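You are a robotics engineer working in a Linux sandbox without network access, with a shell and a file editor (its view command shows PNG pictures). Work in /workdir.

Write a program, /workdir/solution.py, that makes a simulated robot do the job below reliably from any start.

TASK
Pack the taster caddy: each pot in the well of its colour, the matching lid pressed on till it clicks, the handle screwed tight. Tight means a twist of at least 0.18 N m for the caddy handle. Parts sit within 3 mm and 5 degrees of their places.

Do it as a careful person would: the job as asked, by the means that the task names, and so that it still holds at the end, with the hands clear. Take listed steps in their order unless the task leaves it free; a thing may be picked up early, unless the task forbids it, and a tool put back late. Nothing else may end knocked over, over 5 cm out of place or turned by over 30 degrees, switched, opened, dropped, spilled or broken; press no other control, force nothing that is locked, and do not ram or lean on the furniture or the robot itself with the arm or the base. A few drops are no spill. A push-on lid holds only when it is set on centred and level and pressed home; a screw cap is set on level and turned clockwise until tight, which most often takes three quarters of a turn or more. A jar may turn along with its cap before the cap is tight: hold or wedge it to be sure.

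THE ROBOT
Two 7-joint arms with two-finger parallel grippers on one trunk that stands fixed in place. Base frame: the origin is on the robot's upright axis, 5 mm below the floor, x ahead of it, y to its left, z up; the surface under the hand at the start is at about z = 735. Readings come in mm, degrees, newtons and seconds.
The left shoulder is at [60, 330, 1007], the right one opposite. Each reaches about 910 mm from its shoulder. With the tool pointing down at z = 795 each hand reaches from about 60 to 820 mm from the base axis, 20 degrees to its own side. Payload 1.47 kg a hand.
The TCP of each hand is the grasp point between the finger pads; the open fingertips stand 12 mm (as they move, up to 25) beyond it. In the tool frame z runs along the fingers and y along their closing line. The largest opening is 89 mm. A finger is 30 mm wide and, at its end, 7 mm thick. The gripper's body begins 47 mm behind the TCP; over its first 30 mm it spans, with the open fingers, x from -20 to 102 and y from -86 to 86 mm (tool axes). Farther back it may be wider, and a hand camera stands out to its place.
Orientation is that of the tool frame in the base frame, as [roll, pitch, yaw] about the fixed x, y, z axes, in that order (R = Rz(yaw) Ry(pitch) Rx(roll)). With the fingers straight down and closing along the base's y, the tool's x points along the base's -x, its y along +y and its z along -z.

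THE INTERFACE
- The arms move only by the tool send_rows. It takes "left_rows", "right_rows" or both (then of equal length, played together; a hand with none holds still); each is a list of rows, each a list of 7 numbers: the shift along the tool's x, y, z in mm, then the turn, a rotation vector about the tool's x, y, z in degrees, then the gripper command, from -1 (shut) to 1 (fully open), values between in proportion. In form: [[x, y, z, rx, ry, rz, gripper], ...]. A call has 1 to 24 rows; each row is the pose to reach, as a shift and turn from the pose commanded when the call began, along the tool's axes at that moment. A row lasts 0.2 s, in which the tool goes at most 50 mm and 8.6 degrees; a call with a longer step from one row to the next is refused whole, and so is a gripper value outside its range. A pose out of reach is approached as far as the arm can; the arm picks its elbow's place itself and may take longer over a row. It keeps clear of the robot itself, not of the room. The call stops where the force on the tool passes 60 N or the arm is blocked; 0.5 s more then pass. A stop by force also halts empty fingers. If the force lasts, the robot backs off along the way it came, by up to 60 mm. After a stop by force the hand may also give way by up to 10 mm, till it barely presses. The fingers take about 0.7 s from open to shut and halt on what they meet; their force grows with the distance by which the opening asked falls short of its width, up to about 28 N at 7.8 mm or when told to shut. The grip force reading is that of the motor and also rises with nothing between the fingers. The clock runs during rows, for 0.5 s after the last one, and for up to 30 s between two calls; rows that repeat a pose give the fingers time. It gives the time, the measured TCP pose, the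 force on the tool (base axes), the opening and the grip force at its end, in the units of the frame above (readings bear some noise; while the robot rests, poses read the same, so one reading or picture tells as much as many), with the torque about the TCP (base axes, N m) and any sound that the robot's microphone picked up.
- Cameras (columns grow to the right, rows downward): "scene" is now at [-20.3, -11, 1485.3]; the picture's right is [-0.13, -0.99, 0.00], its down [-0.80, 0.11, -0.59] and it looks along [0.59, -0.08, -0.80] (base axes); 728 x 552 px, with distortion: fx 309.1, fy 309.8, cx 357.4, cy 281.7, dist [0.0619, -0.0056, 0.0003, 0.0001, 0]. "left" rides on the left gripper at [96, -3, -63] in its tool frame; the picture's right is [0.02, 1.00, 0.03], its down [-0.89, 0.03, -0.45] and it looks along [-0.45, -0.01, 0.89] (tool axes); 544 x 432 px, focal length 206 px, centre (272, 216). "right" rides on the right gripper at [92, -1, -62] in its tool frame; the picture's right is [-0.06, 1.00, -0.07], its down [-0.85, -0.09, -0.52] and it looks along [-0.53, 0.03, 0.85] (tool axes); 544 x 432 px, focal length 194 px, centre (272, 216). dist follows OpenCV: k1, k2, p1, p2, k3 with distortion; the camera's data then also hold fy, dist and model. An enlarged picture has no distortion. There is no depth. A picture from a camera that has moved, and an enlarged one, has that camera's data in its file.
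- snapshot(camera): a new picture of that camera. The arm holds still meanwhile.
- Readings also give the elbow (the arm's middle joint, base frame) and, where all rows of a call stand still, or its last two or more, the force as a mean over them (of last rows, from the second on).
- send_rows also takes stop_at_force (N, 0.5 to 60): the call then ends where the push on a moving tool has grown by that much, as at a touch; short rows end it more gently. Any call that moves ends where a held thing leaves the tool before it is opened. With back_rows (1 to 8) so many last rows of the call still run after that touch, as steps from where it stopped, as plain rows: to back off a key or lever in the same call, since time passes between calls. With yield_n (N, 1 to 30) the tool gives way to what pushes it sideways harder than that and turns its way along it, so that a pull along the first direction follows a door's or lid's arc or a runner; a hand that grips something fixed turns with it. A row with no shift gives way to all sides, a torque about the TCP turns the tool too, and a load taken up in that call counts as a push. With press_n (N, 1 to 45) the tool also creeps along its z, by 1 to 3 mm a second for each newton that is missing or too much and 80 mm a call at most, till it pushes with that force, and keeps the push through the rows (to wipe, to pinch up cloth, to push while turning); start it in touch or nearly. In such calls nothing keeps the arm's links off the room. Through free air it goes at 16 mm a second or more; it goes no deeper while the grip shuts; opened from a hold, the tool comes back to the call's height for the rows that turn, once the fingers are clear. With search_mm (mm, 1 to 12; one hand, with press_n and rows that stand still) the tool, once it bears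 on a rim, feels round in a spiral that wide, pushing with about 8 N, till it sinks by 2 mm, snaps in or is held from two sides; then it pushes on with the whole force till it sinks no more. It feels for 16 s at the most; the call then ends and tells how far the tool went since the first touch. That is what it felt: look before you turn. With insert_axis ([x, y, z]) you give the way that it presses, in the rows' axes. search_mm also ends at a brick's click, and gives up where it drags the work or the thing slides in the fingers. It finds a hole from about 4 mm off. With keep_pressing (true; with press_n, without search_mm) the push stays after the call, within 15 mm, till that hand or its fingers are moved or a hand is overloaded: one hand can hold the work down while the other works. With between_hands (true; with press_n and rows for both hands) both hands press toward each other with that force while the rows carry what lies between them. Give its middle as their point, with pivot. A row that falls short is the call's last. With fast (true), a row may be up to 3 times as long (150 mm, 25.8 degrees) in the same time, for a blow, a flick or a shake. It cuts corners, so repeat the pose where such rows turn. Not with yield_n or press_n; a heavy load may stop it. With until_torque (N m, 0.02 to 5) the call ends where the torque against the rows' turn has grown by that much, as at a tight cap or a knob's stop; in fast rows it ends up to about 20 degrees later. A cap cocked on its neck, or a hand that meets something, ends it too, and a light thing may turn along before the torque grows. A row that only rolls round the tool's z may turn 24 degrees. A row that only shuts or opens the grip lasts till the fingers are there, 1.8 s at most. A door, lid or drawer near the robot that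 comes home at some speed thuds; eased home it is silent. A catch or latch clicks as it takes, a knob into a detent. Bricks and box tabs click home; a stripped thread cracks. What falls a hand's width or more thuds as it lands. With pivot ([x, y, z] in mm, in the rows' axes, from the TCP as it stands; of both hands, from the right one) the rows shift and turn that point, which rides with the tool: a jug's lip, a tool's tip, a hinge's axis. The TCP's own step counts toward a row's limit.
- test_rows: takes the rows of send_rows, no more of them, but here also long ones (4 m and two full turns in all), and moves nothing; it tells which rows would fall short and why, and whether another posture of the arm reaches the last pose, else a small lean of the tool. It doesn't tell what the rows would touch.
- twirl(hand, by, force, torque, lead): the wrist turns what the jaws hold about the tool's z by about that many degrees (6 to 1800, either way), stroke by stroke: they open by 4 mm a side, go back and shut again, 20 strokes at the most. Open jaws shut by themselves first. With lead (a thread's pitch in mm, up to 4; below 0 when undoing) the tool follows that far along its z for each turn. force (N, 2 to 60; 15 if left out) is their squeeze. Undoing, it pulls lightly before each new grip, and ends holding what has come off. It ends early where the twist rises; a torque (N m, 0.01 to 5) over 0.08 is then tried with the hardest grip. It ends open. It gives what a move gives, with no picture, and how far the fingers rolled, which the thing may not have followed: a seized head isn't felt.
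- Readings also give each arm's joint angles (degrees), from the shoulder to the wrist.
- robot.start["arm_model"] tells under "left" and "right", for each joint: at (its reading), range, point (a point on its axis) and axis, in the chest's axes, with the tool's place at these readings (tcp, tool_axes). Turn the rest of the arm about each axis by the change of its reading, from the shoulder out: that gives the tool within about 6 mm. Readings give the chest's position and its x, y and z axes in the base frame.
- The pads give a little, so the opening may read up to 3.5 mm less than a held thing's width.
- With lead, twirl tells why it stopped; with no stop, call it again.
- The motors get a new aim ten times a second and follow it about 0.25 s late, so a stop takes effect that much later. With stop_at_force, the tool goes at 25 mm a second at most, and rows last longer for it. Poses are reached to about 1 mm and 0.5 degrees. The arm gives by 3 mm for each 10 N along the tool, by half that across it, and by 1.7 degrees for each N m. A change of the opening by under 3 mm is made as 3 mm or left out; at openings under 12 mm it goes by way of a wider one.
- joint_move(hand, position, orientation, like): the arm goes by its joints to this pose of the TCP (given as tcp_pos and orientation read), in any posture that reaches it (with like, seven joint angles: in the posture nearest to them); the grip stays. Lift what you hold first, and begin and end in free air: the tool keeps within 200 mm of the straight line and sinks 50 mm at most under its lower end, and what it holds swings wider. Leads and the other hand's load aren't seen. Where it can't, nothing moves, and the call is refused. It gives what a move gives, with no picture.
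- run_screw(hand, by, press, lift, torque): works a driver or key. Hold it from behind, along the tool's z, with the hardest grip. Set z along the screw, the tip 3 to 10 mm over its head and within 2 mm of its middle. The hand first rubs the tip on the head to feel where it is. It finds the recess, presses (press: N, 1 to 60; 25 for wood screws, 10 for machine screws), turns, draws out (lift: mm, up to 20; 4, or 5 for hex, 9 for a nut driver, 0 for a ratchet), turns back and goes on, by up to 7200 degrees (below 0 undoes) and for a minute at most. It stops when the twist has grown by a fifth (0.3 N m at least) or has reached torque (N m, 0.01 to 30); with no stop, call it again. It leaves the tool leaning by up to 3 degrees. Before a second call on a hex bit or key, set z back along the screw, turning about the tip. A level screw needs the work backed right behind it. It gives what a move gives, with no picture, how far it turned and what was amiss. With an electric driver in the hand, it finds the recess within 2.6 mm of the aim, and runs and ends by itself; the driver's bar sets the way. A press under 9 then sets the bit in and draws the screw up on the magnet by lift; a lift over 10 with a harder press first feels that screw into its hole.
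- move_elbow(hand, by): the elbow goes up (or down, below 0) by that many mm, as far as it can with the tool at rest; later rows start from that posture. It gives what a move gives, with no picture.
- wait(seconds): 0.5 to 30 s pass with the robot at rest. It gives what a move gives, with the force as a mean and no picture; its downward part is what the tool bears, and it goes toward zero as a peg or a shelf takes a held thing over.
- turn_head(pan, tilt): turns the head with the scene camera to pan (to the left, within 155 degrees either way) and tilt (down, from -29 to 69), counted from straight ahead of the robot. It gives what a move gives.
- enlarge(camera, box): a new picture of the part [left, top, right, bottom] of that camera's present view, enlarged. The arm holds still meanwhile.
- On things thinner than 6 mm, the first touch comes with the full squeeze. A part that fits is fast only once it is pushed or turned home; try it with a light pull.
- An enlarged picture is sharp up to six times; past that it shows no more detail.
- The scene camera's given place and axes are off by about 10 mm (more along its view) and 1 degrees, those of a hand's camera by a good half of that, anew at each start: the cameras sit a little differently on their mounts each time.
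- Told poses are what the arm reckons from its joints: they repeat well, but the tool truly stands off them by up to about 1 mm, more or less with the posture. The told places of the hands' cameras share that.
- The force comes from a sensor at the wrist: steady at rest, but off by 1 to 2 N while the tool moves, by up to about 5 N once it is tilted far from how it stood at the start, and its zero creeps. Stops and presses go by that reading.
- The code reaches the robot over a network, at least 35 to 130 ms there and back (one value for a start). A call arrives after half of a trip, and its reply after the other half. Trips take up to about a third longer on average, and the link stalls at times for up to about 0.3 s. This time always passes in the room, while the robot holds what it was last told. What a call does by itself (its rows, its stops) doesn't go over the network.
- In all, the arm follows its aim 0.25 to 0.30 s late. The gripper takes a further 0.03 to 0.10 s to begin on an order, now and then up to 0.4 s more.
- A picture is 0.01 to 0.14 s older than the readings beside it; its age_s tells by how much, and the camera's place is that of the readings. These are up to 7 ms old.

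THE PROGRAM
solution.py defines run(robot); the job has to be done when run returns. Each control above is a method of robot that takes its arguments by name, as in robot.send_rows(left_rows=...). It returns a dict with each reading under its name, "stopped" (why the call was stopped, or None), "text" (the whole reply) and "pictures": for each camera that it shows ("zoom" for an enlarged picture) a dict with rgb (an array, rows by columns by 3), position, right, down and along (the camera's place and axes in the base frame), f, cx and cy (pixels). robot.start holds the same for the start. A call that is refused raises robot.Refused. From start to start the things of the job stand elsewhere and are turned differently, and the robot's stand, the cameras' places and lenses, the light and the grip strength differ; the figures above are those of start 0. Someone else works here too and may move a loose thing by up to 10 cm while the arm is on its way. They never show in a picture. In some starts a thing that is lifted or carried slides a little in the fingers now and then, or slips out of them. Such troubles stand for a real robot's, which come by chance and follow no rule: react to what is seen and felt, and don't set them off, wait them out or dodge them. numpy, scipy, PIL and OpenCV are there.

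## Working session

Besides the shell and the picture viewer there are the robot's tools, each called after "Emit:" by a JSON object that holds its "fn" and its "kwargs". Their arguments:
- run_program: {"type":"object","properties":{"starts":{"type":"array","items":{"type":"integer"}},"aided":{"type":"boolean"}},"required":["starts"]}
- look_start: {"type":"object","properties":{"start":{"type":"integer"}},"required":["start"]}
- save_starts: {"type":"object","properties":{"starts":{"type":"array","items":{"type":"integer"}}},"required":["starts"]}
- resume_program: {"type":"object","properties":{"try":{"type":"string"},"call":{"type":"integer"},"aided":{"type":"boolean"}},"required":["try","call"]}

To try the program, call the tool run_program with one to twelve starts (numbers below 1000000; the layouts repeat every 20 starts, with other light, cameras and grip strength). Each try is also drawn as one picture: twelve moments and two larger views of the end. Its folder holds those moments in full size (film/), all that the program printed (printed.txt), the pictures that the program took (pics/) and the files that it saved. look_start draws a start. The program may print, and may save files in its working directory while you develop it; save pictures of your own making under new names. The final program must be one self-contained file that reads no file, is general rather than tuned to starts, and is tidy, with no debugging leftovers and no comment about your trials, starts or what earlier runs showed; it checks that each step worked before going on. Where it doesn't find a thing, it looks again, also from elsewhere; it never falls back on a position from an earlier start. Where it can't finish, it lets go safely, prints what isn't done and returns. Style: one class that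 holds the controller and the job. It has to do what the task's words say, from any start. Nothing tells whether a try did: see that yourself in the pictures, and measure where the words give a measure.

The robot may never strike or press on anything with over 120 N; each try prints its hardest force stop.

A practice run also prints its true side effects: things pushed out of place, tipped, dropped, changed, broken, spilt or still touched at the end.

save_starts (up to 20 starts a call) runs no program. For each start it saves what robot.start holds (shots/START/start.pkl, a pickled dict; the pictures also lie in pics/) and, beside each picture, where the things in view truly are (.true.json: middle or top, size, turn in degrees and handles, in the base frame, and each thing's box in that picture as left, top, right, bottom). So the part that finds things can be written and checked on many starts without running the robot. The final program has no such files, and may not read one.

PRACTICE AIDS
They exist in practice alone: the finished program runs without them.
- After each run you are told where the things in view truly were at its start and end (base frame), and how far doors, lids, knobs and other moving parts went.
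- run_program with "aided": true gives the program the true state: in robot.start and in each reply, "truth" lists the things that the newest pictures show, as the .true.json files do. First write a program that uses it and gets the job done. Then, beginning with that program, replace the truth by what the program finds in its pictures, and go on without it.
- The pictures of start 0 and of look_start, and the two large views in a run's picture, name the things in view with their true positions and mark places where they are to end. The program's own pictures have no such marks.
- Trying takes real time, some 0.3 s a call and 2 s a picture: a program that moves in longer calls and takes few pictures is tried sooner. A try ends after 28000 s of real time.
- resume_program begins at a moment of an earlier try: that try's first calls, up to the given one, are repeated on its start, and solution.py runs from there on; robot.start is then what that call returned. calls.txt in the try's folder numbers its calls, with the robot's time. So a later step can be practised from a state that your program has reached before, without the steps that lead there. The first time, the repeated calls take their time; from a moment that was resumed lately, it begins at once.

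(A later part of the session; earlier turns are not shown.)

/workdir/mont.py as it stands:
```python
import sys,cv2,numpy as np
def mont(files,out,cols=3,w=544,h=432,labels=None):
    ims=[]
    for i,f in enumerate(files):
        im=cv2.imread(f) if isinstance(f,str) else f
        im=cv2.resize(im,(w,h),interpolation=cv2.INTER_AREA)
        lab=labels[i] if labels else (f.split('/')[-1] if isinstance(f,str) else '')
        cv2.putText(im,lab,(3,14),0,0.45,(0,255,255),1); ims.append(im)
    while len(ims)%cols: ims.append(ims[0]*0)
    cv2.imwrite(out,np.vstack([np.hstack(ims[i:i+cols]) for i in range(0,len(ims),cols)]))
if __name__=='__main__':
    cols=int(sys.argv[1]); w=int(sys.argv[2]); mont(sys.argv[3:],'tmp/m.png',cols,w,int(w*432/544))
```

```bash
cd /workdir && cat src/30_motion.py src/23_grips.py src/21_find.py
```

```text
    """Finds the kit, moves the arms and packs the caddy. A step that fails raises RuntimeError."""

    def __init__(self, robot):
        self.robot, self.state = robot, robot.start
        self.sounds = []
        self.opening = dict.fromkeys(SIDE, FULL_OPENING)
        self.parked = set()
        self.mounts = {}
        for hand in SIDE:
            view, (place, axes) = picture_view(robot.start["pictures"][hand]), self.pose(hand)
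            self.mounts[hand] = moved(view, eye=(view.eye - place) @ axes, axes=axes.T @ view.axes)
        self.scene = None
        self.camera_error, self.palette = {}, {}
        self.level, self.caddy, self.wells, self.leaflet, self.boards = ROUGH_LEVEL, None, {}, None, []
        self.parts, self.packed, self.fallen, self.silent, self.inspected = {}, set(), {}, set(), []
        self.laid = set()
        self.held, self.tare = None, np.zeros(3)

    # ------------------------------------------------------------------ moving

    def note(self, reply):
        """Keep the readings and the sounds of a reply."""
        self.state = reply
        self.sounds += [line for line in reply["text"].splitlines() if line.startswith("heard")]
        return reply

    def pose(self, hand):
        axes = Rotation.from_euler("xyz", self.state[hand + "_orientation"], degrees=True).as_matrix()
        return np.array(self.state[hand + "_tcp_pos"], float), axes

    def send(self, hand, poses, **options):
        """One call that takes the tool through the given poses. Gives why it stopped, if it did."""
        here, axes = self.pose(hand)
        grip = float(np.clip(2 * self.opening[hand] / FULL_OPENING - 1, -1, 1))
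        rows = [[*((p - here) @ axes).tolist(), *turn_vector(axes.T @ r).tolist(), grip] for p, r in poses]
        reply = self.note(self.robot.send_rows(**{hand + "_rows": rows}, **options))
        gone = "left the tool" in (reply["stopped"] or "")
        if self.held and (gone or reply[hand + "_width"] < self.held.grip.width - 6):
            self.lose_hold()
        return None if gone else reply["stopped"]

    def lose_hold(self):
        name = name_of(self.held)
        self.fallen[name], self.held = self.pose(self.held.hand)[0], None
        raise RuntimeError(f"the {name} slipped out of the fingers")

    def move(self, hand, pose, step=30.0, within=2.5):
        """Go straight to a pose through free air."""
        for _ in range(6):
            self.send(hand, straight_way(hand, self.pose(hand), pose, step)[:24])
            here, axes = self.pose(hand)
            off = np.linalg.norm(here - pose[0]), np.linalg.norm(turn_vector(axes.T @ pose[1]))
            if off[0] < within and off[1] < 1.5:
                return
        if off[0] > 4 or off[1] > 3:
            raise RuntimeError(f"the {hand} hand didn't get where it was sent")

    def feel(self, hand, pose, force=3.0, step=2.0):
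        """Go slowly towards a pose until the tool touches something. Tells whether it did."""
        step = max(step, np.linalg.norm(pose[0] - self.pose(hand)[0]) / 23.5)
        return bool(self.send(hand, straight_way(hand, self.pose(hand), pose, step)[:24], stop_at_force=force))

    def press(self, hand, force, rows=6, **options):
        """Push straight down with a force, drawing the hand in by as much as the push spreads the arm."""
        place, axes = self.pose(hand)
        more = force - (self.state[hand + "_wrist_force"][2] - self.tare[2])
        pose = place + ARM_SPREAD * more * heading(bearing(SHOULDER[hand] - place)), axes
        self.send(hand, [pose] * rows, press_n=force, insert_axis=(-axes[2]).tolist(), **options)

    def set_opening(self, hand, opening):
        """Open or shut the fingers where they are. Gives the width that they come to."""
        if abs(opening - self.opening[hand]) > 0.5:
            self.opening[hand] = opening
            self.send(hand, [self.pose(hand)])
        return self.state[hand + "_width"]

    def room(self, points, skip=None):
        """How far points are from the caddy, the leaflet and all parts but the one named."""
        gaps = [distance_to(item, points) for item in [self.caddy, *self.parts.values()]
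                if item and name_of(item) != skip]
        if self.leaflet:
            gaps.append(distance_to_leaflet(self.leaflet, points) - (6 if "scene" in self.camera_error else 40))
        return np.min([np.full(points.shape[:-1], 1000.0), *gaps], axis=0)

    def gaps(self, poses, balls, skip=None):
        """At each pose, the least gap from balls that ride on the tool to the things, and to the ground."""
        points = np.array([place + balls[:, :3] @ axes.T for place, axes in poses])
        ground = self.level + BOARD_THICKNESS * (inside_boards(self.boards, points) > -7)
        return (self.room(points, skip) - balls[:, 3]).min(1), (points[..., 2] - balls[:, 3] - ground).min(1)

    def rise(self, hand):
        """Draw the empty hand up until it is above the things round it."""
        pose, balls = self.pose(hand), hand_balls(self.opening[hand])
        for by in max(self.level + SAFE_HEIGHT - lowest(pose, balls), 0) + np.arange(0, 90, 10):
            if self.gaps([raised(pose, by)], balls)[0][0] > 22:
                break
        if by > 3:
            self.move(hand, raised(pose, by), step=15, within=8)

    def refuge(self, hand, pose, by):
        """A pose above the given one, drawn in as far as the arm's reach needs."""
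        place, axes = raised(pose, by)
        inward = heading(bearing(SHOULDER[hand] - place))
        for pull in range(0, 200, 10):
            if posture(hand, place + pull * inward, axes)[1] > 5 and self.gaps(
                    [(place + pull * inward, axes)], np.array([[0, 0, -75, 120]]))[0][0] > 15:
                return place + pull * inward, axes
        return place, axes

    def travel(self, hand, pose):
        """Take the empty hand to a pose by its joints, by a higher way where the direct one isn't clear."""
        self.rise(hand)
        balls = hand_balls(self.opening[hand])
        least = min(self.gaps([self.pose(hand), pose], balls)[0].min() - 4, 20)
        routes = []
        for by in (0, 40, 100, 170):
            stops = [self.refuge(hand, end, by) for end in (self.pose(hand), pose) if by] + [pose]
            joints = [np.array(self.state[hand + "_joint angles"])] + [posture(hand, *stop)[0] for stop in stops]
            way = [pose_of(hand, q) for a, b in zip(joints, joints[1:]) for q in np.linspace(a, b, 25)]
            things, ground = self.gaps(way, balls)
            routes.append((min(things.min() - least, ground.min() - SAFE_HEIGHT + 18, 0), stops, joints[1:]))
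        _, stops, joints = max(routes, key=lambda route: route[0])
        self.parked.discard(hand)
        for (place, axes), like in zip(stops, joints):
            orientation = Rotation.from_matrix(axes).as_euler("xyz", degrees=True)
            try:
                self.note(self.robot.joint_move(hand=hand, position=place.tolist(),
                                                orientation=orientation.tolist(), like=like.tolist()))
            except self.robot.Refused:
                self.move(hand, (place, axes))
            if np.linalg.norm(self.pose(hand)[0] - place) > 10:
                raise RuntimeError(f"the {hand} arm was stopped on its way")

    def park(self, hands):
        """Take hands out to their sides, clear of the work and of the head's sight."""
        for hand in hands:
            if hand not in self.parked:
                self.travel(hand, (np.array([250.0, 690 * SIDE[hand], 1030]), pointing_down(170 * SIDE[hand])))
                self.parked.add(hand)

    def bring(self, hand, pose):
        """Bring a hand to the work, with the other one out of its way."""
        self.park([other for other in SIDE if other != hand])
        self.travel(hand, pose)

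    def hop(self, stops):
        """The poses on a way through some stops, each raised just enough for the held part to clear all things."""
        held, load = self.held, hull(self.held)
        balls = np.vstack([hand_balls(held.grip.width), np.c_[load, np.zeros(len(load))]])
        way = stops[:1] + [pose for a, b in zip(stops, stops[1:]) for pose in straight_way(held.hand, a, b, 20)]
        steps, lifts = np.arange(len(way)), np.zeros(len(way))
        low = steps
        while len(low) and lifts.max() < 140:
            things, ground = self.gaps([raised(way[k], lifts[k]) for k in low], balls, name_of(held))
            low = low[(things < 16) | (ground < 10)]
            lifts[low] += 6
        lifts = (lifts - 16 * (np.abs(steps[:, None] - steps) - 1).clip(0)).max(1)
        return [raised(pose, lift) for pose, lift in zip(way, lifts)], lifts

    def carry(self, pose):
        """Take the held part to a pose, or to above it, on a way that is short, low and easy for the arm."""
        hand, start = self.held.hand, raised(self.pose(self.held.hand), 15)
        middle, side = (start[0] + pose[0]) / 2, heading(bearing(pose[0] - start[0]) + 90)
        straight = straight_way(hand, start, pose, 20)
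        detours = [[], joint_way(hand, start, pose)]
        detours += [[(middle + by * side, straight[len(straight) // 2][1])] for by in (50, -50, 100, -100)]
        detours += [[(middle - back * AHEAD, axes) for _, axes in (start, pose)] for back in (60, 140)]
        routes = []
        for detour in detours:
            way, lifts = self.hop([start, *detour, pose])
            eases = [posture(hand, *stop)[1] for stop in way]
            lack = min(min(eases) + 5, min(eases) - min(eases[0], eases[-1], 9) + 3, 139 - lifts.max(), 0)
            routes.append((1000 * lack - lifts.sum() - 30 * len(way), way))
        way = max(routes, key=lambda route: route[0])[1]
        self.move(hand, way[0], step=10, within=5)
        for k in range(1, len(way), 24):
            self.send(hand, way[k:k + 24])
        self.move(hand, way[-1], within=5)



def grips_for(part, to_stand):
    """The ways to hold a part that is to end upright, or else lying.

    In each, the fingers are tilted about their closing line, and a point of theirs (across the
    finger, and back from its tip) lies at a height on the part's axis."""
    s, lying, upright = part.scale, is_lying(part), is_upright(part)
    width = s * {"pot": 50, "lid": 56.5, "handle": 33.6 if upright else 19, "caddy": 2 * STUD_RADIUS}[part.kind]
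    if upright:
        ways = {"pot": [(tilt, 0, 12, up * s, abs(tilt) / 6 + up / 5 - 2)
                        for tilt in (0, 14, -14, 28, -28, 42) for up in (11, 20)],
                "lid": [(tilt, -7 * np.sign(tilt), 0, 1.3 - 6 * s + 0.14 * abs(tilt) + up, abs(tilt) / 4 + up ** 2 / 2.5)
                        for tilt in (0, 10, -10, 20, -20, 30) for up in (0, 2.5, 5.5)],
                "handle": [(0, 0, 18, 40 * s, 0)],
                "caddy": [(tilt, -7 * np.sign(tilt), 0, 2.5 + 0.14 * tilt, tilt / 4) for tilt in (0, 10, 20, 30)]}
    elif lying and to_stand:
        ways = {"pot": [(tilt, 0, 10, 10 * s, 0) for tilt in (-40, 50)],
                "lid": [(tilt, -10 * np.sign(tilt), 0, 5 - 6 * s, 0) for tilt in (-32, 48)],
                "handle": [(-40, 0, 0, -12 * s, 0)]}
    elif lying:
        ways = {"pot": [(tilt, 0, 14, 0, abs(abs(tilt) - 90) / 6) for tilt in (-110, -90, -70, 70, 90, 110)],
                "lid": [(tilt, 0, 8, 0, abs(abs(tilt) - 90) / 6) for tilt in (-115, -90, -65, 65, 90, 115)],
                "handle": [(tilt, 0, back, up * s, abs(up - 4) / 6 + 5 - back / 2)
                           for tilt in (-90, 90) for up in (4, -10, -24) for back in (10, 5)]}
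    else:
        ways = {} if to_stand else {
            "pot": [(tilt, 0, 10, -10 * s, 0) for tilt in (140, -130)],
            "lid": [(tilt, 10 * np.sign(tilt), 0, 6 * s - 5, 0) for tilt in (148, -132)],
            "handle": [(140, 0, 0, 0, 0)]}
    slacks = ((28, 0), (22, 1)) if part.kind == "handle" and to_stand else ((16, 0), (7, 4))
    return [SimpleNamespace(axes=pointing_down(0) @ turn(LEFT, tilt), height=height, width=width, cost=cost + more,
                            anchor=np.array([x, 0, finger_length(width) - back]), opening=width + slack,
                            shut=width - POT_SQUEEZE if part.kind == "pot" else 0)
            for tilt, x, back, height, cost in ways.get(part.kind, ()) for slack, more in slacks]


def holding(part, grip):
    """The tool's pose in which a grip holds a part."""
    axes = part.axes @ grip.axes
    return part.place + grip.height * part.axes[:, 2] - axes @ grip.anchor, axes


def spins(part, grip):
    """The part turned about its own axis in all the ways that let a grip come from above."""
    axis = part.axes[:, 2]
    if is_lying(part):
        x = unit(across(-UP, axis)) * np.sign(grip.axes[0, 2])
        return [moved(part, axes=np.array([x, np.cross(axis, x), axis]).T)]
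    return [moved(part, axes=part.axes @ turn(UP, yaw)) for yaw in range(0, 360, 12)]


def in_frame(part, pose):
    """A part's place and axes as seen from the tool."""
    return moved(part, place=(part.place - pose[0]) @ pose[1], axes=pose[1].T @ part.axes)


def from_frame(part, pose):
    return moved(part, place=pose[0] + pose[1] @ part.place, axes=pose[1] @ part.axes)


LID_FACE = np.vstack([circle(5, radius, 4)[0] for radius in (7, 14, 21)])


def chroma(rgb):
    """Colour without brightness: the logarithms of red over green and of green over blue."""
    return -np.diff(np.log(rgb + 0.12 * rgb.max(-1, keepdims=True) + 1), axis=-1)


def chromas_at(item, local, view, others=()):
    """The chromas at those of a thing's points that are in sight."""
    points = item.place + item.scale * local @ item.axes.T
    return chroma(sample(view.rgb, project(view, points)[None])[0])[in_sight(points, view, others)]


def read_rings(caddy, views):
    """Which corner of the caddy has which colour, and how these colours and wood look in the views."""
    def seen(local):
        return np.median(np.vstack([chromas_at(caddy, local, view) for view in views]), axis=0)

    ring = circle(0, (RING_INNER + RING_OUTER) / 2, 3)[0]
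    rings = np.array([seen(ring + WELL_PITCH * corner) for corner in CORNERS])
    order = min(permutations(COLOURS), key=lambda names: np.linalg.norm(rings - [COLOURS[n] for n in names]))
    palette = dict(zip(order, rings), wood=seen(circle(0, 22, 3)[0]))
    palette["grey"] = palette["cream"] - 1.6 * np.array(COLOURS["cream"])
    return dict(zip(order, CORNERS)), palette


def likeness(item, views, palette, others=()):
    """From 0 to 1, how much a part shows its colour: on a lid's face, on a pot's label and its
    paler crackers, or on the handle's shaft."""
    shades = list(palette.items())
    if item.kind == "pot":
        shades = [(name, tint) for name, tint in shades if name != "wood"]
        shades += [(name, (tint + palette["grey"]) / 2) for name, tint in shades]
    found = []
    for view in views:
        if item.kind == "lid":
            local = LID_FACE
        elif item.kind == "pot":
            front = bearing((view.eye - item.place) @ item.axes)
            label = [25 * heading(front + a) + h * UP for a in range(-50, 51, 5) for h in (-6, 9)]
            local = np.vstack([label, circle(12, 10, 3)[0]])
        else:
            local = segment(-40 * UP, 45 * UP, 2)[0]
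        found.append(chromas_at(item, local, view, others))
    nearest = np.linalg.norm(np.vstack(found)[:, None] - [tint for _, tint in shades], axis=2).argmin(1)
    wanted = ("wood", "cream") if item.kind == "handle" else (item.colour,)
    return min(sum(shades[k][0] in wanted for k in nearest) / max(0.65 * len(nearest), 8), 1.0)


def plainness(lid, views, others):
    """From 0 to 1, how free of edges a lid's face is."""
    points = lid.place + lid.scale * LID_FACE @ lid.axes.T
    strength = np.concatenate([np.linalg.norm(sample(edge_field(view, 0), project(view, points)[None])[0], axis=1)
                               [in_sight(points, view, others)] for view in views])
    return min((strength < 0.4).sum() / max(0.8 * len(strength), 8), 1.0)


def rated(item, views, palette, others=()):
    """A fitted part with a rating of about 1 where its shape and colour are as they should be."""
    looks = likeness(item, views, palette, others) * (plainness(item, views, others) if item.kind == "lid" else 1)
    return moved(item, rating=looks * item.score / SHAPES[item.kind]["score"])


def exposure(item, views):
    """From 0 to 1, how much of itself a part turns to the cameras: end on or edge on, it tells little."""
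    shape = SHAPES[item.kind]
    end, side = unit(np.array([np.pi * shape["radius"], 4 * shape["half"]]))
    slants = np.radians([angle(view.eye - item.place, item.axes[:, 2]) for view in views])
    return min((end * np.abs(np.cos(slants)) + side * np.sin(slants)).max() / 0.85, 1.0)


def find_caddy(views, level):
    """The likeliest caddy on a table of about that level."""
    guesses = [thing("caddy", (560, 0, level + CADDY_HEIGHT), scale, turn(UP, yaw))
               for scale in (0.88, 0.94, 1.0, 1.06, 1.12) for yaw in range(0, 90, 6)]
    return best_first([fit(guess, views, (8, 5, 3, 2), (30, 30, 0, 0, 0, 20, 10))
                       for guess in peaks(guesses, views, (290, 460), 7, 12)])[0]


def find_leaflet(plan, level, caddy):
    """The foot of the leaflet that stands behind the caddy: the long line past which all is brighter."""
    red = np.log(cv2.GaussianBlur(plan.rgb[..., 0], (0, 0), 1.5) + 10)
    found = []
    for yaw in np.arange(-40, 41, 1.5):
        points = [*caddy.place[:2], level] + (grid(170, 480, 3) + [270, 0, 0]) @ turn(UP, yaw).T
        tone = sample(red, project(plan, points))
        step = cv2.blur((tone[3:] - tone[:-3]).clip(-0.15, 0.15), (int(2 * LEAFLET_HALF / 3), 1))
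        step -= np.linspace(0, 0.1, len(step))[:, None]
        i, j = np.unravel_index(step.argmax(), step.shape)
        found.append(moved(thing("leaflet", points[i + 2, j], 1, turn(UP, yaw)), score=step[i, j]))
    return best_first(found)[0]


def kit(scale):
    """All parts, in the order in which they are packed."""
    return [thing(kind, np.zeros(3), scale, colour=colour) for kind in SHAPES
            for colour in (COLOURS if kind != "handle" else [None])]


def resting(part, level, tilt):
    """A part at some tilt, with its lowest point on a surface at some level."""
    part = moved(part, place=np.zeros(3), axes=turn(LEFT, tilt))
    return moved(part, place=(level - hull(part)[:, 2].min()) * UP)


def attitudes(item, spread):
    """A part leaning in all directions by up to spread degrees from how it is, or from lying end for end."""
    step = SHAPES[item.kind]["step"]
    leans = {lean for k in range(0, spread + 1, step) for lean in (k, 180 - k if spread < 90 and is_lying(item) else k)}
    return [moved(item, axes=item.axes @ leaning(yaw, lean)) for lean in sorted(leans) for yaw in bearings(lean, step)]


def bearings(tilt, step):
    """The directions to lean in, so that axes of some tilt come about step degrees apart."""
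    return np.linspace(0, 360, int(360 * np.sin(np.radians(tilt)) / step) + 1, endpoint=False)


def unexplained(view, known):
    """A view without the edges and colours that some parts, or the caddy's rings, account for."""
    covered = np.zeros(view.rgb.shape[:2], np.uint8)
    for item in known:
        if item.kind == "caddy":
            rings = [circle(0, radius, 6)[0] + WELL_PITCH * corner for corner in CORNERS for radius in (RING_INNER, RING_OUTER)]
            cv2.fillPoly(covered, [project(view, item.place + item.scale * ring @ item.axes.T).round().astype(np.int32)
                                   for ring in rings], 1)
        else:
            cv2.fillConvexPoly(covered, silhouette(item, view), 1)
    covered = cv2.dilate(covered, np.ones((5, 5)))[..., None]
    return moved(view, rgb=np.where(covered, np.float32([0, 0, 255]), view.rgb), fields={0: edge_field(view, 0) * (1 - covered)})


def silhouette(item, view):
    return cv2.convexHull(project(view, hull(item)).clip(-9000, 9000).astype(np.int32))


def refit(item, views, others, rise):
    """A part fitted from near by, its height being known to about rise mm."""
    return fit(item, views, (4, 2.5, 1.5, 1.0, 1.0), (*1 / np.hypot(item.axes[2] / rise, 1 / 30), 15, 15, 0), others)


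def pin_down(item, views, half, others=(), spread=16, rise=4.0):
    """Fits of a part, best first, within half mm (level) and about rise mm (up or down) of a rough idea of it."""
    guesses = [moved(guess, place=guess.place + up * UP) for guess in attitudes(item, spread)
               for up in (np.arange(-rise, rise + 1, 4) if views[1:] else [0])]
    guesses = peaks(guesses, views, (half, half), *((3.0, 6) if spread < 30 else (4.0, 16)), others)
    return best_first([refit(guess, views, others, rise) for guess in [item] + guesses])


def shows_hollow(lid, view, others):
    """Whether the face of a lid that a camera sees has a rim and a dark wall, as its underside has."""
    height = 5.3 * np.sign((view.eye - lid.place) @ lid.axes[:, 2])
    rims, tones = [], {}
    for radius in (8, 22, 23, 24, 25):
        points, tangents = (v @ lid.axes.T for v in circle(height, radius, 2))
        points = lid.place + lid.scale * points
        pixels, seen = project(view, points)[None], in_sight(points, view, others)
        rims += list((sample(edge_field(view, 1), pixels)[0] * doubled(normals(view, points, tangents))).sum(1)[seen])
        tones[radius] = np.median(np.log(sample(view.rgb, pixels)[0].max(1) + 5)[seen | ~seen.any()])
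    return np.mean([0, *rims]) + (tones[8] - tones[23]) / 2 > 0.16


def oriented(item, views, others):
    """A fitted part or the same turned over, whichever the views show."""
    axis, over = item.axes[:, 2], turned_over(item)
    if item.kind == "lid":
        view = max(views, key=lambda view: abs(unit(view.eye - item.place) @ axis))
        right = shows_hollow(item, view, others) == ((view.eye - item.place) @ axis < 0)
        return item if right else refit(over, views, others, 4)
    fits = [refit(moved(over, place=item.place + by * axis), views, others, 4) for by in (0, 3.7)]
    return max([item, *fits], key=lambda fitted: fitted.score + 0.01 * fitted.axes[2, 2])


def fallen_part(guess, views, palette, others, caddy):
    """The best fit of a part that rests in any attitude near a guessed place."""
    bare = [unexplained(view, [caddy, *others]) for view in views]
    fits = pin_down(guess, bare, 32, others, 180 if guess.kind == "handle" else 96, 24.0) + [guess]
    found = surest_first([rated(refit(fitted, views, others, 24), views, palette, others) for fitted in fits])[0]
    return rated(oriented(found, views, others), views, palette, others)


def core(item):
    """Points along the middle of a part."""
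    reach = max(SHAPES[item.kind]["half"] - SHAPES[item.kind]["radius"], 0) * item.scale
    return item.place + np.outer([-reach, 0, reach], item.axes[:, 2])


def distance_to(item, points):
    """How far points are from a part or the caddy; below 0 inside it."""
    local = (points - item.place) @ item.axes / item.scale
    if item.kind == "caddy":
        sides = [np.abs(local + CADDY_HEIGHT * UP) - [CADDY_HALF, CADDY_HALF, CADDY_HEIGHT]]
        solids = [(0, STUD_HEIGHT, STUD_RADIUS)]
    else:
        sides, solids = [], SHAPES[item.kind]["solid"]
    sides += [np.stack([np.hypot(local[..., 0], local[..., 1]) - radius,
                        np.maximum(low - local[..., 2], local[..., 2] - high)], -1) for low, high, radius in solids]
    return item.scale * np.min([np.linalg.norm(d.clip(0), axis=-1) + d.max(-1).clip(None, 0) for d in sides], axis=0)


def clashes(item, other, view):
    """Whether two parts that seem found are in truth one and the same."""
    return any(distance_to(b, core(a)).min() < 4 or hidden(a.place[None], view.eye, cylinders(b, 0, "solid")[0])[0]
               for a, b in permutations((item, other)))


def rough_places(part, level, tilt, view, spots):
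    """Where round some spots a view might show a part that rests at a level and tilt, turned any way."""
    part = resting(part, level, tilt)
    turns = [turn(UP, yaw) @ part.axes for yaw in bearings(tilt, SHAPES[part.kind]["step"])]
    return [guess for spot in spots for guess in peaks(
        [moved(part, place=np.r_[spot[:2], part.place[2]], axes=axes) for axes in turns], [view], (104, 104), 4, 10)]


def spread_out(items, apart, count):
    """The first few of some things that aren't close to an earlier one."""
    kept = []
    for item in items:
        if len(kept) < count and all(np.linalg.norm(item.place - other.place) > apart for other in kept):
            kept.append(item)
    return kept


def sightings(part, guesses, count, view, palette, known):
    """A part fitted and rated at the likeliest few of some rough places."""
    tinted = [moved(guess, colour=part.colour) for guess in guesses]
    tinted.sort(key=lambda guess: -guess.score * (0.5 + likeness(guess, [view], palette)) * exposure(guess, [view]))
    found = [rated(pin_down(guess, [view], 16, known, rise=1.0)[0], [view], palette, known)
             for guess in spread_out(tinted, 16, count)]
    return [moved(item, rating=item.rating * exposure(item, [view])) for item in found]


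def surest_first(items):
    return sorted(items, key=lambda item: -item.rating)
```

```bash
cd /workdir && cat src/10_geom.py src/11_geom2.py src/12_arm.py src/20_vision.py src/22_ground.py
```

```text
def unit(v):
    return v / (np.linalg.norm(v, axis=-1, keepdims=True) + 1e-12)


def across(v, axis):
    """The part of v that is square to a unit axis."""
    return v - (v @ axis)[..., None] * axis


def heading(yaw):
    return np.array([np.cos(np.radians(yaw)), np.sin(np.radians(yaw)), 0.0])


def bearing(v):
    return np.degrees(np.arctan2(v[1], v[0]))


def angle(a, b):
    return np.degrees(np.arccos(np.clip(unit(a) @ unit(b), -1, 1)))


def signed_angle(a, b, axis):
    return np.degrees(np.arctan2(np.cross(a, b) @ axis, a @ b))


def corner(a, b, opposite):
    """The angle between two sides of a triangle."""
    return np.degrees(np.arccos(np.clip((a * a + b * b - opposite ** 2) / (2 * a * b), -1, 1)))


def turn(axis, degrees=1.0):
    return cv2.Rodrigues(np.radians(degrees) * np.asarray(axis, float))[0]


def swing(a, b):
    """The least turn that takes direction a to direction b."""
    return turn(unit(np.cross(a, b)), angle(a, b))


def pointing_down(yaw):
    """Tool axes with the fingers down and the hand's camera looking towards yaw."""
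    return turn(UP, yaw) @ np.diag([-1.0, 1.0, -1.0])


def leaning(yaw, degrees):
    """The turn that leans downward fingers towards yaw."""
    return turn(heading(yaw - 90), degrees)


def turn_vector(axes):
    return Rotation.from_matrix(axes).as_rotvec(degrees=True)


def thing(kind, place, scale, axes=np.eye(3), colour=None):
    """A part or the caddy. A part's place is its middle, the caddy's the middle of its top."""
    return SimpleNamespace(kind=kind, place=np.array(place, float), scale=scale, axes=axes, colour=colour, score=0.0)


def moved(item, **changes):
    return SimpleNamespace(**{**vars(item), **changes})


def turned_over(item):
    return moved(item, axes=item.axes * [1, -1, -1])


def name_of(item):
    return f"{item.colour} {item.kind}" if item.colour else item.kind


def is_lying(item):
    return bool(abs(item.axes[2, 2]) < 0.6)


def is_upright(item):
    return bool(item.axes[2, 2] >= 0.6)


def circle(height, radius, spacing):
    """Points and tangents of a level circle round the z axis."""
    count = max(8, int(2 * np.pi * radius / spacing))
    a = np.arange(count) * 2 * np.pi / count
    return (np.c_[radius * np.cos(a), radius * np.sin(a), np.full(count, height)],
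            np.c_[-np.sin(a), np.cos(a), np.zeros(count)])


def segment(a, b, spacing):
    """Points and tangents of a straight line."""
    count = max(1, int(np.linalg.norm(b - a) / spacing))
    return a + np.outer((np.arange(count) + 0.5) / count, b - a), np.tile(unit(b - a), (count, 1))


def grid(half_x, half_y, step):
    """Level offsets, rows by columns by 3."""
    x, y = (step * np.arange(-int(half / step), int(half / step) + 1) for half in (half_x, half_y))
    return np.dstack([*np.meshgrid(x, y, indexing="ij"), np.zeros((len(x), len(y)))])


def hidden(points, eye, cylinder):
    """Which points a cylinder (middle, axis, half length, radius) hides from the eye."""
    middle, axis, half, radius = cylinder
    start, ray = points - middle, eye - points
    flat_start, flat_ray = across(start, axis), across(ray, axis)
    a, b = (flat_ray ** 2).sum(-1) + 1e-9, (flat_start * flat_ray).sum(-1)
    root = b * b - a * ((flat_start ** 2).sum(-1) - radius ** 2)
    width = np.sqrt(np.maximum(root, 0))
    ends = (np.array([[-half], [half]]) - start @ axis) / (ray @ axis + 1e-9)
    enter = np.maximum(np.maximum((-b - width) / a, ends.min(0)), 0)
    return (root > 0) & (enter < np.minimum(np.minimum((width - b) / a, ends.max(0)), 1))


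def project(view, points):
    local = (points - view.eye) @ view.axes
    return local[..., :2] * (view.f / np.maximum(local[..., 2:], 1.0)) + view.centre


def framed(view, pixels, margin=3):
    return ((pixels > margin) & (pixels < view.size - 1 - margin)).all(-1)


def sample(image, pixels):
    """Image values at an array (rows by columns by 2) of pixels; zero outside the image."""
    return cv2.remap(image, pixels.astype(np.float32), None, cv2.INTER_LINEAR)


def corrected(view, error):
    """A view with its camera shifted and turned by a six-part error in the camera's own axes."""
    return moved(view, eye=view.eye + view.axes @ error[:3], axes=view.axes @ turn(error[3:]))


def edge_field(view, blur):
    """Edge directions as doubled-angle vectors, about 1 long on any clear edge and spread by blur pixels."""
    blur = round(2 * blur) / 2
    if 0 not in view.fields:
        gx, gy = (cv2.Sobel(view.tone, cv2.CV_32F, *order, scale=0.125) for order in ((1, 0), (0, 1)))
        xx, yy, xy = (gx * gx).sum(2), (gy * gy).sum(2), (gx * gy).sum(2)
        floor = 4 * np.median((xx + yy)[view.rgb.any(2)]) + 2e-5
        view.fields[0] = np.dstack([xx - yy, 2 * xy]) / (cv2.dilate(xx + yy, np.ones((3, 3))) + floor)[..., None]
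    if blur not in view.fields:
        view.fields[blur] = cv2.GaussianBlur(view.fields[0], (0, 0), blur) * np.float32(np.hypot(1, blur / 1.3))
    return view.fields[blur]


def normals(view, points, tangents):
    along = unit(project(view, points + 0.1 * tangents) - project(view, points))
    return np.c_[along[:, 1], -along[:, 0]]


def doubled(normal):
    """Unit vectors at twice their angle, so that opposite ones are the same."""
    return np.c_[normal[:, 0] ** 2 - normal[:, 1] ** 2, 2 * normal[:, 0] * normal[:, 1]].astype(np.float32)


def nearest_edges(view, points, tangents, span):
    """For each outline point the likeliest edge within span pixels: its pixel, normal and weight."""
    pixels, normal = project(view, points), normals(view, points, tangents)
    steps = np.arange(-span - 1, span + 1.1, 0.5)
    line = pixels[:, None] + normal[:, None] * steps[:, None]
    beside = normal[:, None, ::-1] * [1, -1]
    profile = sum(sample(view.tone, line + k * beside) for k in (-1.5, 0, 1.5)) / 3
    slope = np.linalg.norm(profile[:, 2:] - profile[:, :-2], axis=2)
    clear = (sample(edge_field(view, 0), line[:, 2:-2]) * doubled(normal)[:, None]).sum(2).clip(0)
    left, top, right = slope[:, :-2], slope[:, 1:-1], slope[:, 2:]
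    merit = clear * top ** 0.3 * (top >= left) * (top >= right) * np.exp(-(steps[2:-2] / span) ** 2)
    pick = np.arange(len(points)), merit.argmax(1)
    bulge = np.minimum(left[pick] - 2 * top[pick] + right[pick], -1e-9)
    offset = steps[2:-2][pick[1]] + 0.5 * np.clip(0.5 * (left[pick] - right[pick]) / bulge, -1, 1)
    weight = clear[pick] * (merit[pick] > 0) * (clear[pick] > 0.2) * framed(view, pixels, span + 3)
    return pixels + normal * offset[:, None], normal, weight



def posture(hand, place, axes):
    """The elbow-up joint angles for a pose, and its ease: how far the arm stays inside its limits."""
    z, side = axes[:, 2], SIDE[hand]
    forearm = heading(bearing(place - SHOULDER[hand]))
    for _ in range(10):
        out = unit(across(forearm, z))
        wrist = place - HAND_LENGTH * z - WRIST_OFFSET * out - SHOULDER[hand]
        span, yaw, slope = np.linalg.norm(wrist), bearing(wrist), angle(wrist, UP)
        upper = slope - corner(span, UPPER_ARM, FOREARM) - UPPER_ARM_KINK
        lower = slope + corner(span, FOREARM, UPPER_ARM) + FOREARM_KINK
        forearm = leaning(yaw, -lower) @ UP
        unsettled = angle(out, across(forearm, z))
        if unsettled < 0.5:
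            break
    bend = angle(forearm, z) * np.sign(forearm @ out)
    twist = signed_angle(heading(yaw + 90), np.cross(forearm, z), forearm)
    roll = signed_angle(out, axes[:, 0], -z)
    ease = min(UPPER_ARM + FOREARM - 8 - span, span - 200, 166 - abs(roll), bend - 14, 100 - abs(twist),
               90 - 30 * unsettled)
    return np.array([-side * yaw, upper, 0, lower - upper, -side * twist, bend, side * roll]), ease


def pose_of(hand, joints):
    """The tool's pose at some joint angles."""
    side = SIDE[hand]
    upper = turn(UP, -side * joints[0]) @ turn(LEFT, joints[1]) @ turn(UP, -side * joints[2])
    lower = upper @ turn(LEFT, joints[3])
    wrist = lower @ turn(UP, -side * joints[4]) @ turn(LEFT, joints[5])
    place = (SHOULDER[hand] + UPPER_ARM * upper @ turn(LEFT, UPPER_ARM_KINK) @ UP
             + FOREARM * lower @ turn(LEFT, -FOREARM_KINK) @ UP + wrist @ [-WRIST_OFFSET, 0, HAND_LENGTH])
    return place, wrist @ turn(UP, 180 - side * joints[6])


def straight_way(hand, start, end, step):
    """Poses on the straight way from one pose to another, rolling round the side that the wrist allows."""
    yaws, leans, rolls = [], [], []
    for place, axes in (start, end):
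        yaws.append(bearing(-swing(axes[:, 2], -UP) @ axes[:, 0]))
        leans.append(turn_vector(pointing_down(yaws[-1]).T @ axes))
        joints = posture(hand, place, axes)[0]
        rolls.append(SIDE[hand] * (joints[6] - joints[0]))
    roll = (yaws[1] - yaws[0] + 180) % 360 - 180
    length = np.linalg.norm(end[0] - start[0])
    if abs(roll) > 10 or length > 150:
        roll += 360 * round((rolls[1] - rolls[0] - roll) / 360)
    count = int(max(length / step, np.hypot(roll, np.linalg.norm(leans[1] - leans[0])) / 6.5)) + 1
    return [(start[0] + k * (end[0] - start[0]),
             pointing_down(yaws[0] + k * roll) @ turn(leans[0] + k * (leans[1] - leans[0])))
            for k in np.arange(1, count + 1) / count]


def joint_way(hand, start, end):
    """A few poses between two others, on the way along which all joints turn evenly."""
    return [pose_of(hand, joints) for joints in np.linspace(posture(hand, *start)[0], posture(hand, *end)[0], 8)[1:-1]]


def raised(pose, by):
    return pose[0] + by * UP, pose[1]


def finger_length(opening):
    """How far the fingertips stand beyond the TCP."""
    return np.interp(opening, [0, 20, 35, 50, 62, 75, 89], [24.1, 25.2, 24.5, 22.8, 20.5, 17.4, 12.2])


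def hand_balls(opening):
    """Balls (x, y, z, radius) in the tool's frame that fill the fingers, the hand's body and its camera."""
    y, z = opening / 2, finger_length(opening)
    half = [(x, y + 3.5, z - 3.5, 3.6) for x in (-12.5, -6, 0, 6, 12.5)]
    half += [(x, y + 7, z - back, 7) for x in (-9, 0, 9) for back in (13, 22, 31, 40)]
    half += [(0, y + 10, z - 54, 15), (0, y + 35, z - 76, 17), (0, 28, -70, 25), (-10, 12, -110, 48)]
    middle = [(0, 0, -70, 25), (92, 0, -75, 26), (60, 0, -105, 14), (0, 0, -175, 48), (0, 0, -245, 60)]
    return np.vstack([half, np.array(half) * [1, -1, 1, 1], middle])


def lowest(pose, balls):
    """The height of the lowest point of some balls that ride on the tool."""
    return (pose[0][2] + balls[:, :3] @ pose[1][2] - balls[:, 3]).min()


def make_view(rgb, eye, axes, f, centre):
    """A picture with its pinhole camera. screens are cylinders, such as fingers, that block the sight."""
    log = np.log(rgb + 25)
    return SimpleNamespace(rgb=rgb, tone=1.6 * log - log.mean(2, keepdims=True), fields={}, screens=[], f=f,
                           eye=np.array(eye, float), axes=axes, size=np.array(rgb.shape[1::-1]), centre=centre)


def picture_view(picture):
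    u, _, v = np.linalg.svd(np.array([picture["right"], picture["down"], picture["along"]]).T)
    return make_view(cv2.GaussianBlur(picture["rgb"].astype(np.float32), (0, 0), 0.8), picture["position"],
                     u @ v, picture["f"], np.array([picture["cx"], picture["cy"]]) - 0.5)


def plan_view(views, level):
    """Joins views from one eye into one that looks straight down, a pixel to a mm at the given level."""
    eye = views[0].eye
    x, y = np.meshgrid(np.arange(*WORK_X), np.arange(*WORK_Y), indexing="ij")
    points = np.dstack([x, y, np.full(x.shape, level)])
    rgb = np.zeros(points.shape, np.float32)
    for view in views:
        pixels = project(view, points)
        rgb = np.where(framed(view, pixels)[..., None], sample(view.rgb, pixels), rgb)
    axes = np.array([[0.0, 1, 0], [1, 0, 0], [0, 0, -1]])
    return make_view(rgb, eye, axes, eye[2] - level, np.array([eye[1] - WORK_Y[0], eye[0] - WORK_X[0]]))


def cylinders(item, grown, which="opaque"):
    """The opaque or the solid cylinders of a part."""
    s, axis = item.scale, item.axes[:, 2]
    return [(item.place + axis * s * (low + high) / 2, axis, s * (high - low) / 2 + grown, s * radius + grown)
            for low, high, radius in SHAPES[item.kind][which]]


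def in_sight(points, view, others):
    """Which points lie in a picture, not hidden by the fingers or by other parts."""
    seen = framed(view, project(view, points))
    for screen in view.screens + [c for other in others for c in cylinders(other, 1.0)]:
        seen &= ~hidden(points, view.eye, screen)
    return seen


def outline(item, view, spacing, others=None):
    """The points and tangents of a thing's edges that face a camera; given other parts, only those in sight."""
    if item.kind == "caddy":
        curves = [segment(a * CADDY_HALF, b * CADDY_HALF, spacing) for a, b in zip(CORNERS, np.roll(CORNERS, 1, 0))]
        ring, tangents = circle(0, RING_OUTER, spacing)
        curves += [(ring + WELL_PITCH * corner, tangents) for corner in CORNERS]
    else:
        shape, eye = SHAPES[item.kind], (view.eye - item.place) @ item.axes / item.scale
        curves = [circle(height, radius, spacing) for height, radius in shape["circles"]]
        for (h0, r0), (h1, r1) in shape["sides"]:
            graze = (r0 + (r1 - r0) * (eye[2] - h0) / (h1 - h0)) / np.hypot(*eye[:2])
            for side in (-1, 1) if abs(graze) < 0.95 else ():
                out = heading(bearing(eye) + side * np.degrees(np.arccos(graze)))
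                curves.append(segment(r0 * out + h0 * UP, r1 * out + h1 * UP, spacing))
    points = np.vstack([c[0] for c in curves]) @ item.axes.T * item.scale + item.place
    tangents = np.vstack([c[1] for c in curves]) @ item.axes.T
    seen = np.ones(len(points), bool) if others is None else in_sight(points, view, others)
    for screen in cylinders(item, -0.4) if item.kind in SHAPES else ():
        seen &= ~hidden(points, view.eye, screen)
    return points[seen], tangents[seen]


def match(item, views, shifts=np.zeros((1, 3)), slack=0.3, others=None):
    """How well a thing's outline lies on edges, give or take slack mm, at each of some shifts."""
    total, count, spacing = np.zeros(len(shifts)), 0, np.clip(4 * slack, 2, 8)
    for view in views:
        points, tangents = outline(item, view, spacing, others)
        if len(points) < 8:
            continue
        wanted = doubled(normals(view, points, tangents))
        field = edge_field(view, slack * view.f / abs((item.place - view.eye) @ view.axes[:, 2]))
        local, steps = ((v @ view.axes).astype(np.float32) for v in (points - view.eye, shifts))
        for i in range(0, len(shifts), 2000):
            x, y, z = (steps[i:i + 2000, None, k] + local[:, k] for k in range(3))
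            zoom, (cx, cy) = np.float32(view.f) / np.maximum(z, 1), np.float32(view.centre)
            found = cv2.remap(field, x * zoom + cx, y * zoom + cy, cv2.INTER_LINEAR)
            agreement = found[..., 0] * wanted[:, 0] + found[..., 1] * wanted[:, 1]
            total[i:i + 2000] += agreement.clip(-0.3, 1).sum(1)
        count += len(points)
    return total / max(count, LEAST_OUTLINE / spacing)


def fit(item, views, spans, freedom, others=(), prior=None):
    """Pull a thing's outline onto the nearest edges, searching the given spans (mm) in turn.

    freedom holds the expected errors, zero for fixed, of the shift (3) and turn (3) in the axes of
    the prior and, to calibrate, of the size in percent and the camera's shift (3) and turn (3).
    Gives the fitted thing, with its score and with the camera's error."""
    prior = prior or item
    sigma = np.r_[freedom, np.zeros(13 - len(freedom))]
    free = np.flatnonzero(sigma)
    x = np.r_[(item.place - prior.place) @ prior.axes,
              Rotation.from_matrix(prior.axes.T @ item.axes).as_rotvec(degrees=True), np.zeros(7)]

    def posed(x):
        return moved(item, place=prior.place + prior.axes @ x[:3], axes=prior.axes @ turn(x[3:6]),
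                     scale=item.scale * (1 + x[6] / 100))

    def misses(x, pairs):
        at = posed(x)
        return np.concatenate([
            ((project(corrected(view, x[7:]), at.place + local @ at.axes.T * at.scale) - edge) * normal).sum(1) * pixel
            for view, local, edge, normal, pixel in pairs])

    for span in spans:
        at, pairs, weights = posed(x), [], []
        for view in views:
            seen_from = corrected(view, x[7:])
            points, tangents = outline(at, seen_from, 2.0, others)
            if len(points) < 8:
                continue
            pixel = (at.place - view.eye) @ view.axes[:, 2] / view.f
            edge, normal, weight = nearest_edges(seen_from, points, tangents, max(span / pixel, 1.5))
            pairs.append((view, (points - at.place) @ at.axes / at.scale, edge, normal, pixel))
            weights.append(weight)
        for _ in range(3 if pairs else 0):
            miss = misses(x, pairs)
            slopes = np.array([misses(x + 0.01 * np.eye(13)[k], pairs) - miss for k in free]).T * 100
            weight = np.concatenate(weights) / (1 + (3 * miss / span) ** 2)
            x[free] -= np.linalg.solve(slopes.T @ (slopes * weight[:, None]) + np.diag(sigma[free] ** -2.0),
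                                       slopes.T @ (weight * miss) + x[free] / sigma[free] ** 2)
    score = match(posed(x), [corrected(view, x[7:]) for view in views], others=others)[0]
    return moved(posed(x), score=score, camera_error=x[7:])


def best_first(items):
    return sorted(items, key=lambda item: -item.score)


def peaks(guesses, views, half, step, keep, others=None):
    """The best matches of some guesses, each slid about by up to half (x, y)."""
    found = []
    shifts = grid(*half, step)
    for guess in guesses:
        score = match(guess, views, shifts.reshape(-1, 3), 0.5 * step, others).reshape(shifts.shape[:2])
        tops = np.argwhere(score >= cv2.dilate(score, np.ones((5, 5))))
        for i, j in tops[np.argsort(-score[tuple(tops.T)])[:keep]]:
            found.append(moved(guess, place=guess.place + shifts[i, j], score=score[i, j]))
    return best_first(found)[:keep]


def find_boards(plan, level, caddy, parts, palette):
    """The wooden boards beside the caddy, as rectangles with their half sides."""
    wood = chroma(cv2.blur(plan.rgb, (3, 3))).sum(2) > palette["wood"].sum() - 0.47
    covered = np.zeros(wood.shape, np.uint8)
    for item in [caddy, *parts]:
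        cv2.fillConvexPoly(covered, silhouette(item, plan), 1)
    covered = cv2.dilate(covered, np.ones((9, 9)))
    wood = wood[tuple(ndimage.distance_transform_edt(covered, return_distances=False, return_indices=True))]
    labels, count = ndimage.label(ndimage.distance_transform_edt(wood) > 55)
    boards = []
    for label in range(1, count + 1):
        middle, sides, yaw = cv2.minAreaRect(np.argwhere(labels == label).astype(np.int32))
        board = thing("board", np.add([*middle, level], [WORK_X[0], WORK_Y[0], 0]), 1, turn(UP, yaw))
        if np.linalg.norm(board.place - caddy.place) < 430 and min(sides) > 30 and max(sides) < 240:
            boards.append(moved(board, half=np.array(sides) / 2 + 54))
    return boards


def inside_boards(boards, points):
    """How far points lie inside the outline of any of the boards; below 0 outside."""
    depths = [(board.half - np.abs((points - board.place) @ board.axes)[..., :2]).min(-1) for board in boards]
    return np.max([np.full(points.shape[:-1], -1000.0), *depths], axis=0)


def distance_to_leaflet(leaflet, points):
    local = (points - leaflet.place) @ leaflet.axes
    return np.max([-local @ turn(LEFT, LEAFLET_LEAN)[:, 0], np.abs(local[..., 1]) - LEAFLET_HALF,
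                   local[..., 2] - LEAFLET_HEIGHT], axis=0)


def hull(item):
    """Points on the outer edges of a part or the caddy."""
    if item.kind == "caddy":
        local = np.vstack([CADDY_HALF * CORNERS, CADDY_HALF * CORNERS - CADDY_HEIGHT * UP])
    else:
        local = np.vstack([circle(height, radius, 9)[0] for *ends, radius in SHAPES[item.kind]["solid"] for height in ends])
    return item.place + item.scale * local @ item.axes.T


def relocate_caddy(caddy, views, half, others=(), swivel=0):
    """The caddy fitted anew on its table, within half mm and swivel degrees of where it was."""
    guesses = [moved(caddy, axes=turn(UP, yaw) @ caddy.axes) for yaw in range(-swivel, swivel + 1, 3)]
    return best_first([fit(guess, views, (4, 2.5, 1.5, 1), (20, 20, 0, 0, 0, 10), others)
                       for guess in [caddy] + peaks(guesses, views, (half, half), 4, 4, others)])[0]


def calibrate_on(caddy, views, freedom):
    """The caddy and a hand camera's error, fitted together to views from several sides."""
    guesses = [moved(caddy, place=caddy.place + up * UP, scale=caddy.scale * (1 + size / 100))
               for up in {-freedom[2], 0, freedom[2]} for size in {-freedom[6], 0, freedom[6]}]
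    return best_first([fit(guess, views, (12, 9, 7, 5, 3, 2, 1.2, 1.2), (*freedom, *HAND_CAMERA_DOUBT), prior=caddy)
                       for guess in peaks(guesses, views, (24, 24), 8, 4)])[0]
```

```bash
cd /workdir && cat res.py dev.py ed.py lg.sh pm.py; ls runs | tail -20
```

```text
"""res.py RUN CALL [codefile]: solution.py that restores the packer's state (as of the last picture at or before CALL) and runs the code (default: s.run())."""
import sys,pickle,base64,zlib
from dev import *
run_,call=sys.argv[1],int(sys.argv[2]); L=pickle.load(open(run_+'/log.pkl','rb'))
k=max(n for n in L if isinstance(n,int) and n<=call); d=dict(L[k])
if 'mounts' in L: d['mounts'],d['scene']=L['mounts'],L['scene']
else:
    r=SimpleNamespace(start=pickle.load(open(f"shots/{run_.split('start')[1]}/start.pkl",'rb')))
    d['mounts']={h:moved(v,rgb=None,tone=None) for h,v in CaddyPacker(r).mounts.items()}; d['scene']=None
for x in('view','state','view_screens','_last','_before'): d.pop(x,None)
code=open(sys.argv[3]).read() if len(sys.argv)>3 else 's.run()\n'
open('solution.py','w').write(source()+open('debug.py').read()+f'''
import base64,zlib
def run(robot):
    r=Spy(robot); r.n={call}; s=CaddyPacker.__new__(CaddyPacker); vars(s).update(pickle.loads(zlib.decompress(base64.b64decode({base64.b64encode(zlib.compress(pickle.dumps(d)))!r}))))
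    s.robot=r; r.truth=s.truth; s.state=r.wait(seconds=0.5)
    def T(*names):
        t={{x['name']:x for x in r.snapshot(camera=names[0])['truth']}}
        print('   truth',*[(n,t[n]['centre'],t[n]['yaw'],t[n]['tilt'],t[n]['foot_top_z']) for n in t if any(k in n for k in names[1:])])
    try:
'''+''.join('        '+l+'\n' for l in code.splitlines())+'''    except Exception: print(traceback.format_exc())
    pickle.dump(r.log,open('log.pkl','wb'))
''')
print('state from call',k)
import pickle,glob,re,numpy as np,cv2,time,sys
from mont import mont
np.set_printoptions(suppress=True,precision=2,linewidth=200)
def source():
    fs=sorted(glob.glob('src/[0-9]*.py')); s=''
    for f in fs:
        if f>='src/3' and 'class ' not in s: s+='\n\nclass CaddyPacker:\n'
        s+=open(f).read()
    return s
exec(compile(source(),'built','exec'))
def load(d):
    L=pickle.load(open(d+'/log.pkl','rb'))
    fs=sorted(f for f in glob.glob(d+'/pics/*.png') if '/000_' not in f)
    assert len(fs)==len(L),(len(fs),len(L))
    for v,f in zip(L,fs): v['rgb']=cv2.imread(f)[...,::-1]; v['file']=f
    return L
def bare():
    s=CaddyPacker.__new__(CaddyPacker); s.scale=1.0; s.camera_error={c:np.zeros(6) for c in ('scene','left','right')}; return s
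def tr(v,n):
    for t in v['truth']:
        if t['name']==n: return t
def draw(view,items,others=()):
    im=np.ascontiguousarray(view.rgb[...,::-1]*1.3).clip(0,255).astype(np.uint8)
    for it in items:
        for u in project(view,outline(it,view,3,others)[0]): cv2.circle(im,(int(round(u[0])),int(round(u[1]))),1,(255,255,0),-1)
    return im
RUNS=sorted(glob.glob('runs/009_*')+glob.glob('runs/010_*'),key=lambda d:int(d.split('start')[1]))
class Run:
    """R=Run(dir); R.calls; R.view(n); R.packer(n) (state just before the picture of call n is used); R.L[n]['truth']"""
    def __init__(s,d):
        d=d if '/' in d else sorted(glob.glob(f'runs/{d}'))[-1]
        s.d=d; s.L=pickle.load(open(d+'/log.pkl','rb')); s.calls=sorted(n for n in s.L if isinstance(n,int))
        s.files=dict(zip(s.calls[::-1],sorted(glob.glob(d+'/pics/*zoom.png'),key=lambda f:-int(f.split('/')[-1].split('_')[0]))))
    def view(s,n):
        v=s.L[n]['view']; w=make_view(cv2.GaussianBlur(cv2.imread(s.files[n])[...,::-1].astype(np.float32),(0,0),0.8),v.eye,v.axes,v.f,v.centre); w.screens=v.screens; return w
    def packer(s,n):
        p=CaddyPacker.__new__(CaddyPacker); vars(p).update(pickle.loads(pickle.dumps(s.L[n]))); p.mounts=s.L.get('mounts'); return p
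def tname(c): return {'pot':f'{c.colour} cracker pot','lid':f'{c.colour} pot lid','handle':'caddy handle','caddy':'taster caddy'}[c.kind]
def sub(f,a,b):
    import glob
    f=f if '.' in f else glob.glob(f'/workdir/src/{f}*.py')[0]
    s=open(f).read(); assert s.count(a)==1,(f,a,s.count(a)); open(f,'w').write(s.replace(a,b))
#!/bin/bash
# lg.sh RUN FROM TO : log lines between calls
awk -v a=${2:-0} -v b=${3:-99999} '{ if (match($0,/^ *\[[0-9]+\]/)) {n=substr($0,RSTART,RLENGTH); gsub(/[^0-9]/,"",n); n+=0} if (n>=a && n<=b) print }' runs/$1/log.txt | sed -E "s/stopped in row ([0-9]+) \((left|right) hand\): the force on the tool.*/TOUCH \1/; s/send_rows //; s/'//g; s/  +/ /g; s/stop_at_force/saf/; s/hand out of reach, approached as far as the arm can/OOR/" | cut -c1-${4:-190}
"""pm.py RUN COLS WIDTH calls... -> tmp/m.png"""
from dev import *
import os
R=Run(sys.argv[1]); os.system(f"python3 mont.py {sys.argv[2]} {sys.argv[3]} "+' '.join(R.files[int(n)] for n in sys.argv[4:]))
017_start4
017_start5
018_start1
019_start1
019_start14
019_start16
019_start19
019_start6
019_start7
020_start1
021_start1
022_start6
023_start6
024_start6
025_start12
025_start13
025_start14
025_start19
025_start8
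025_start9
```

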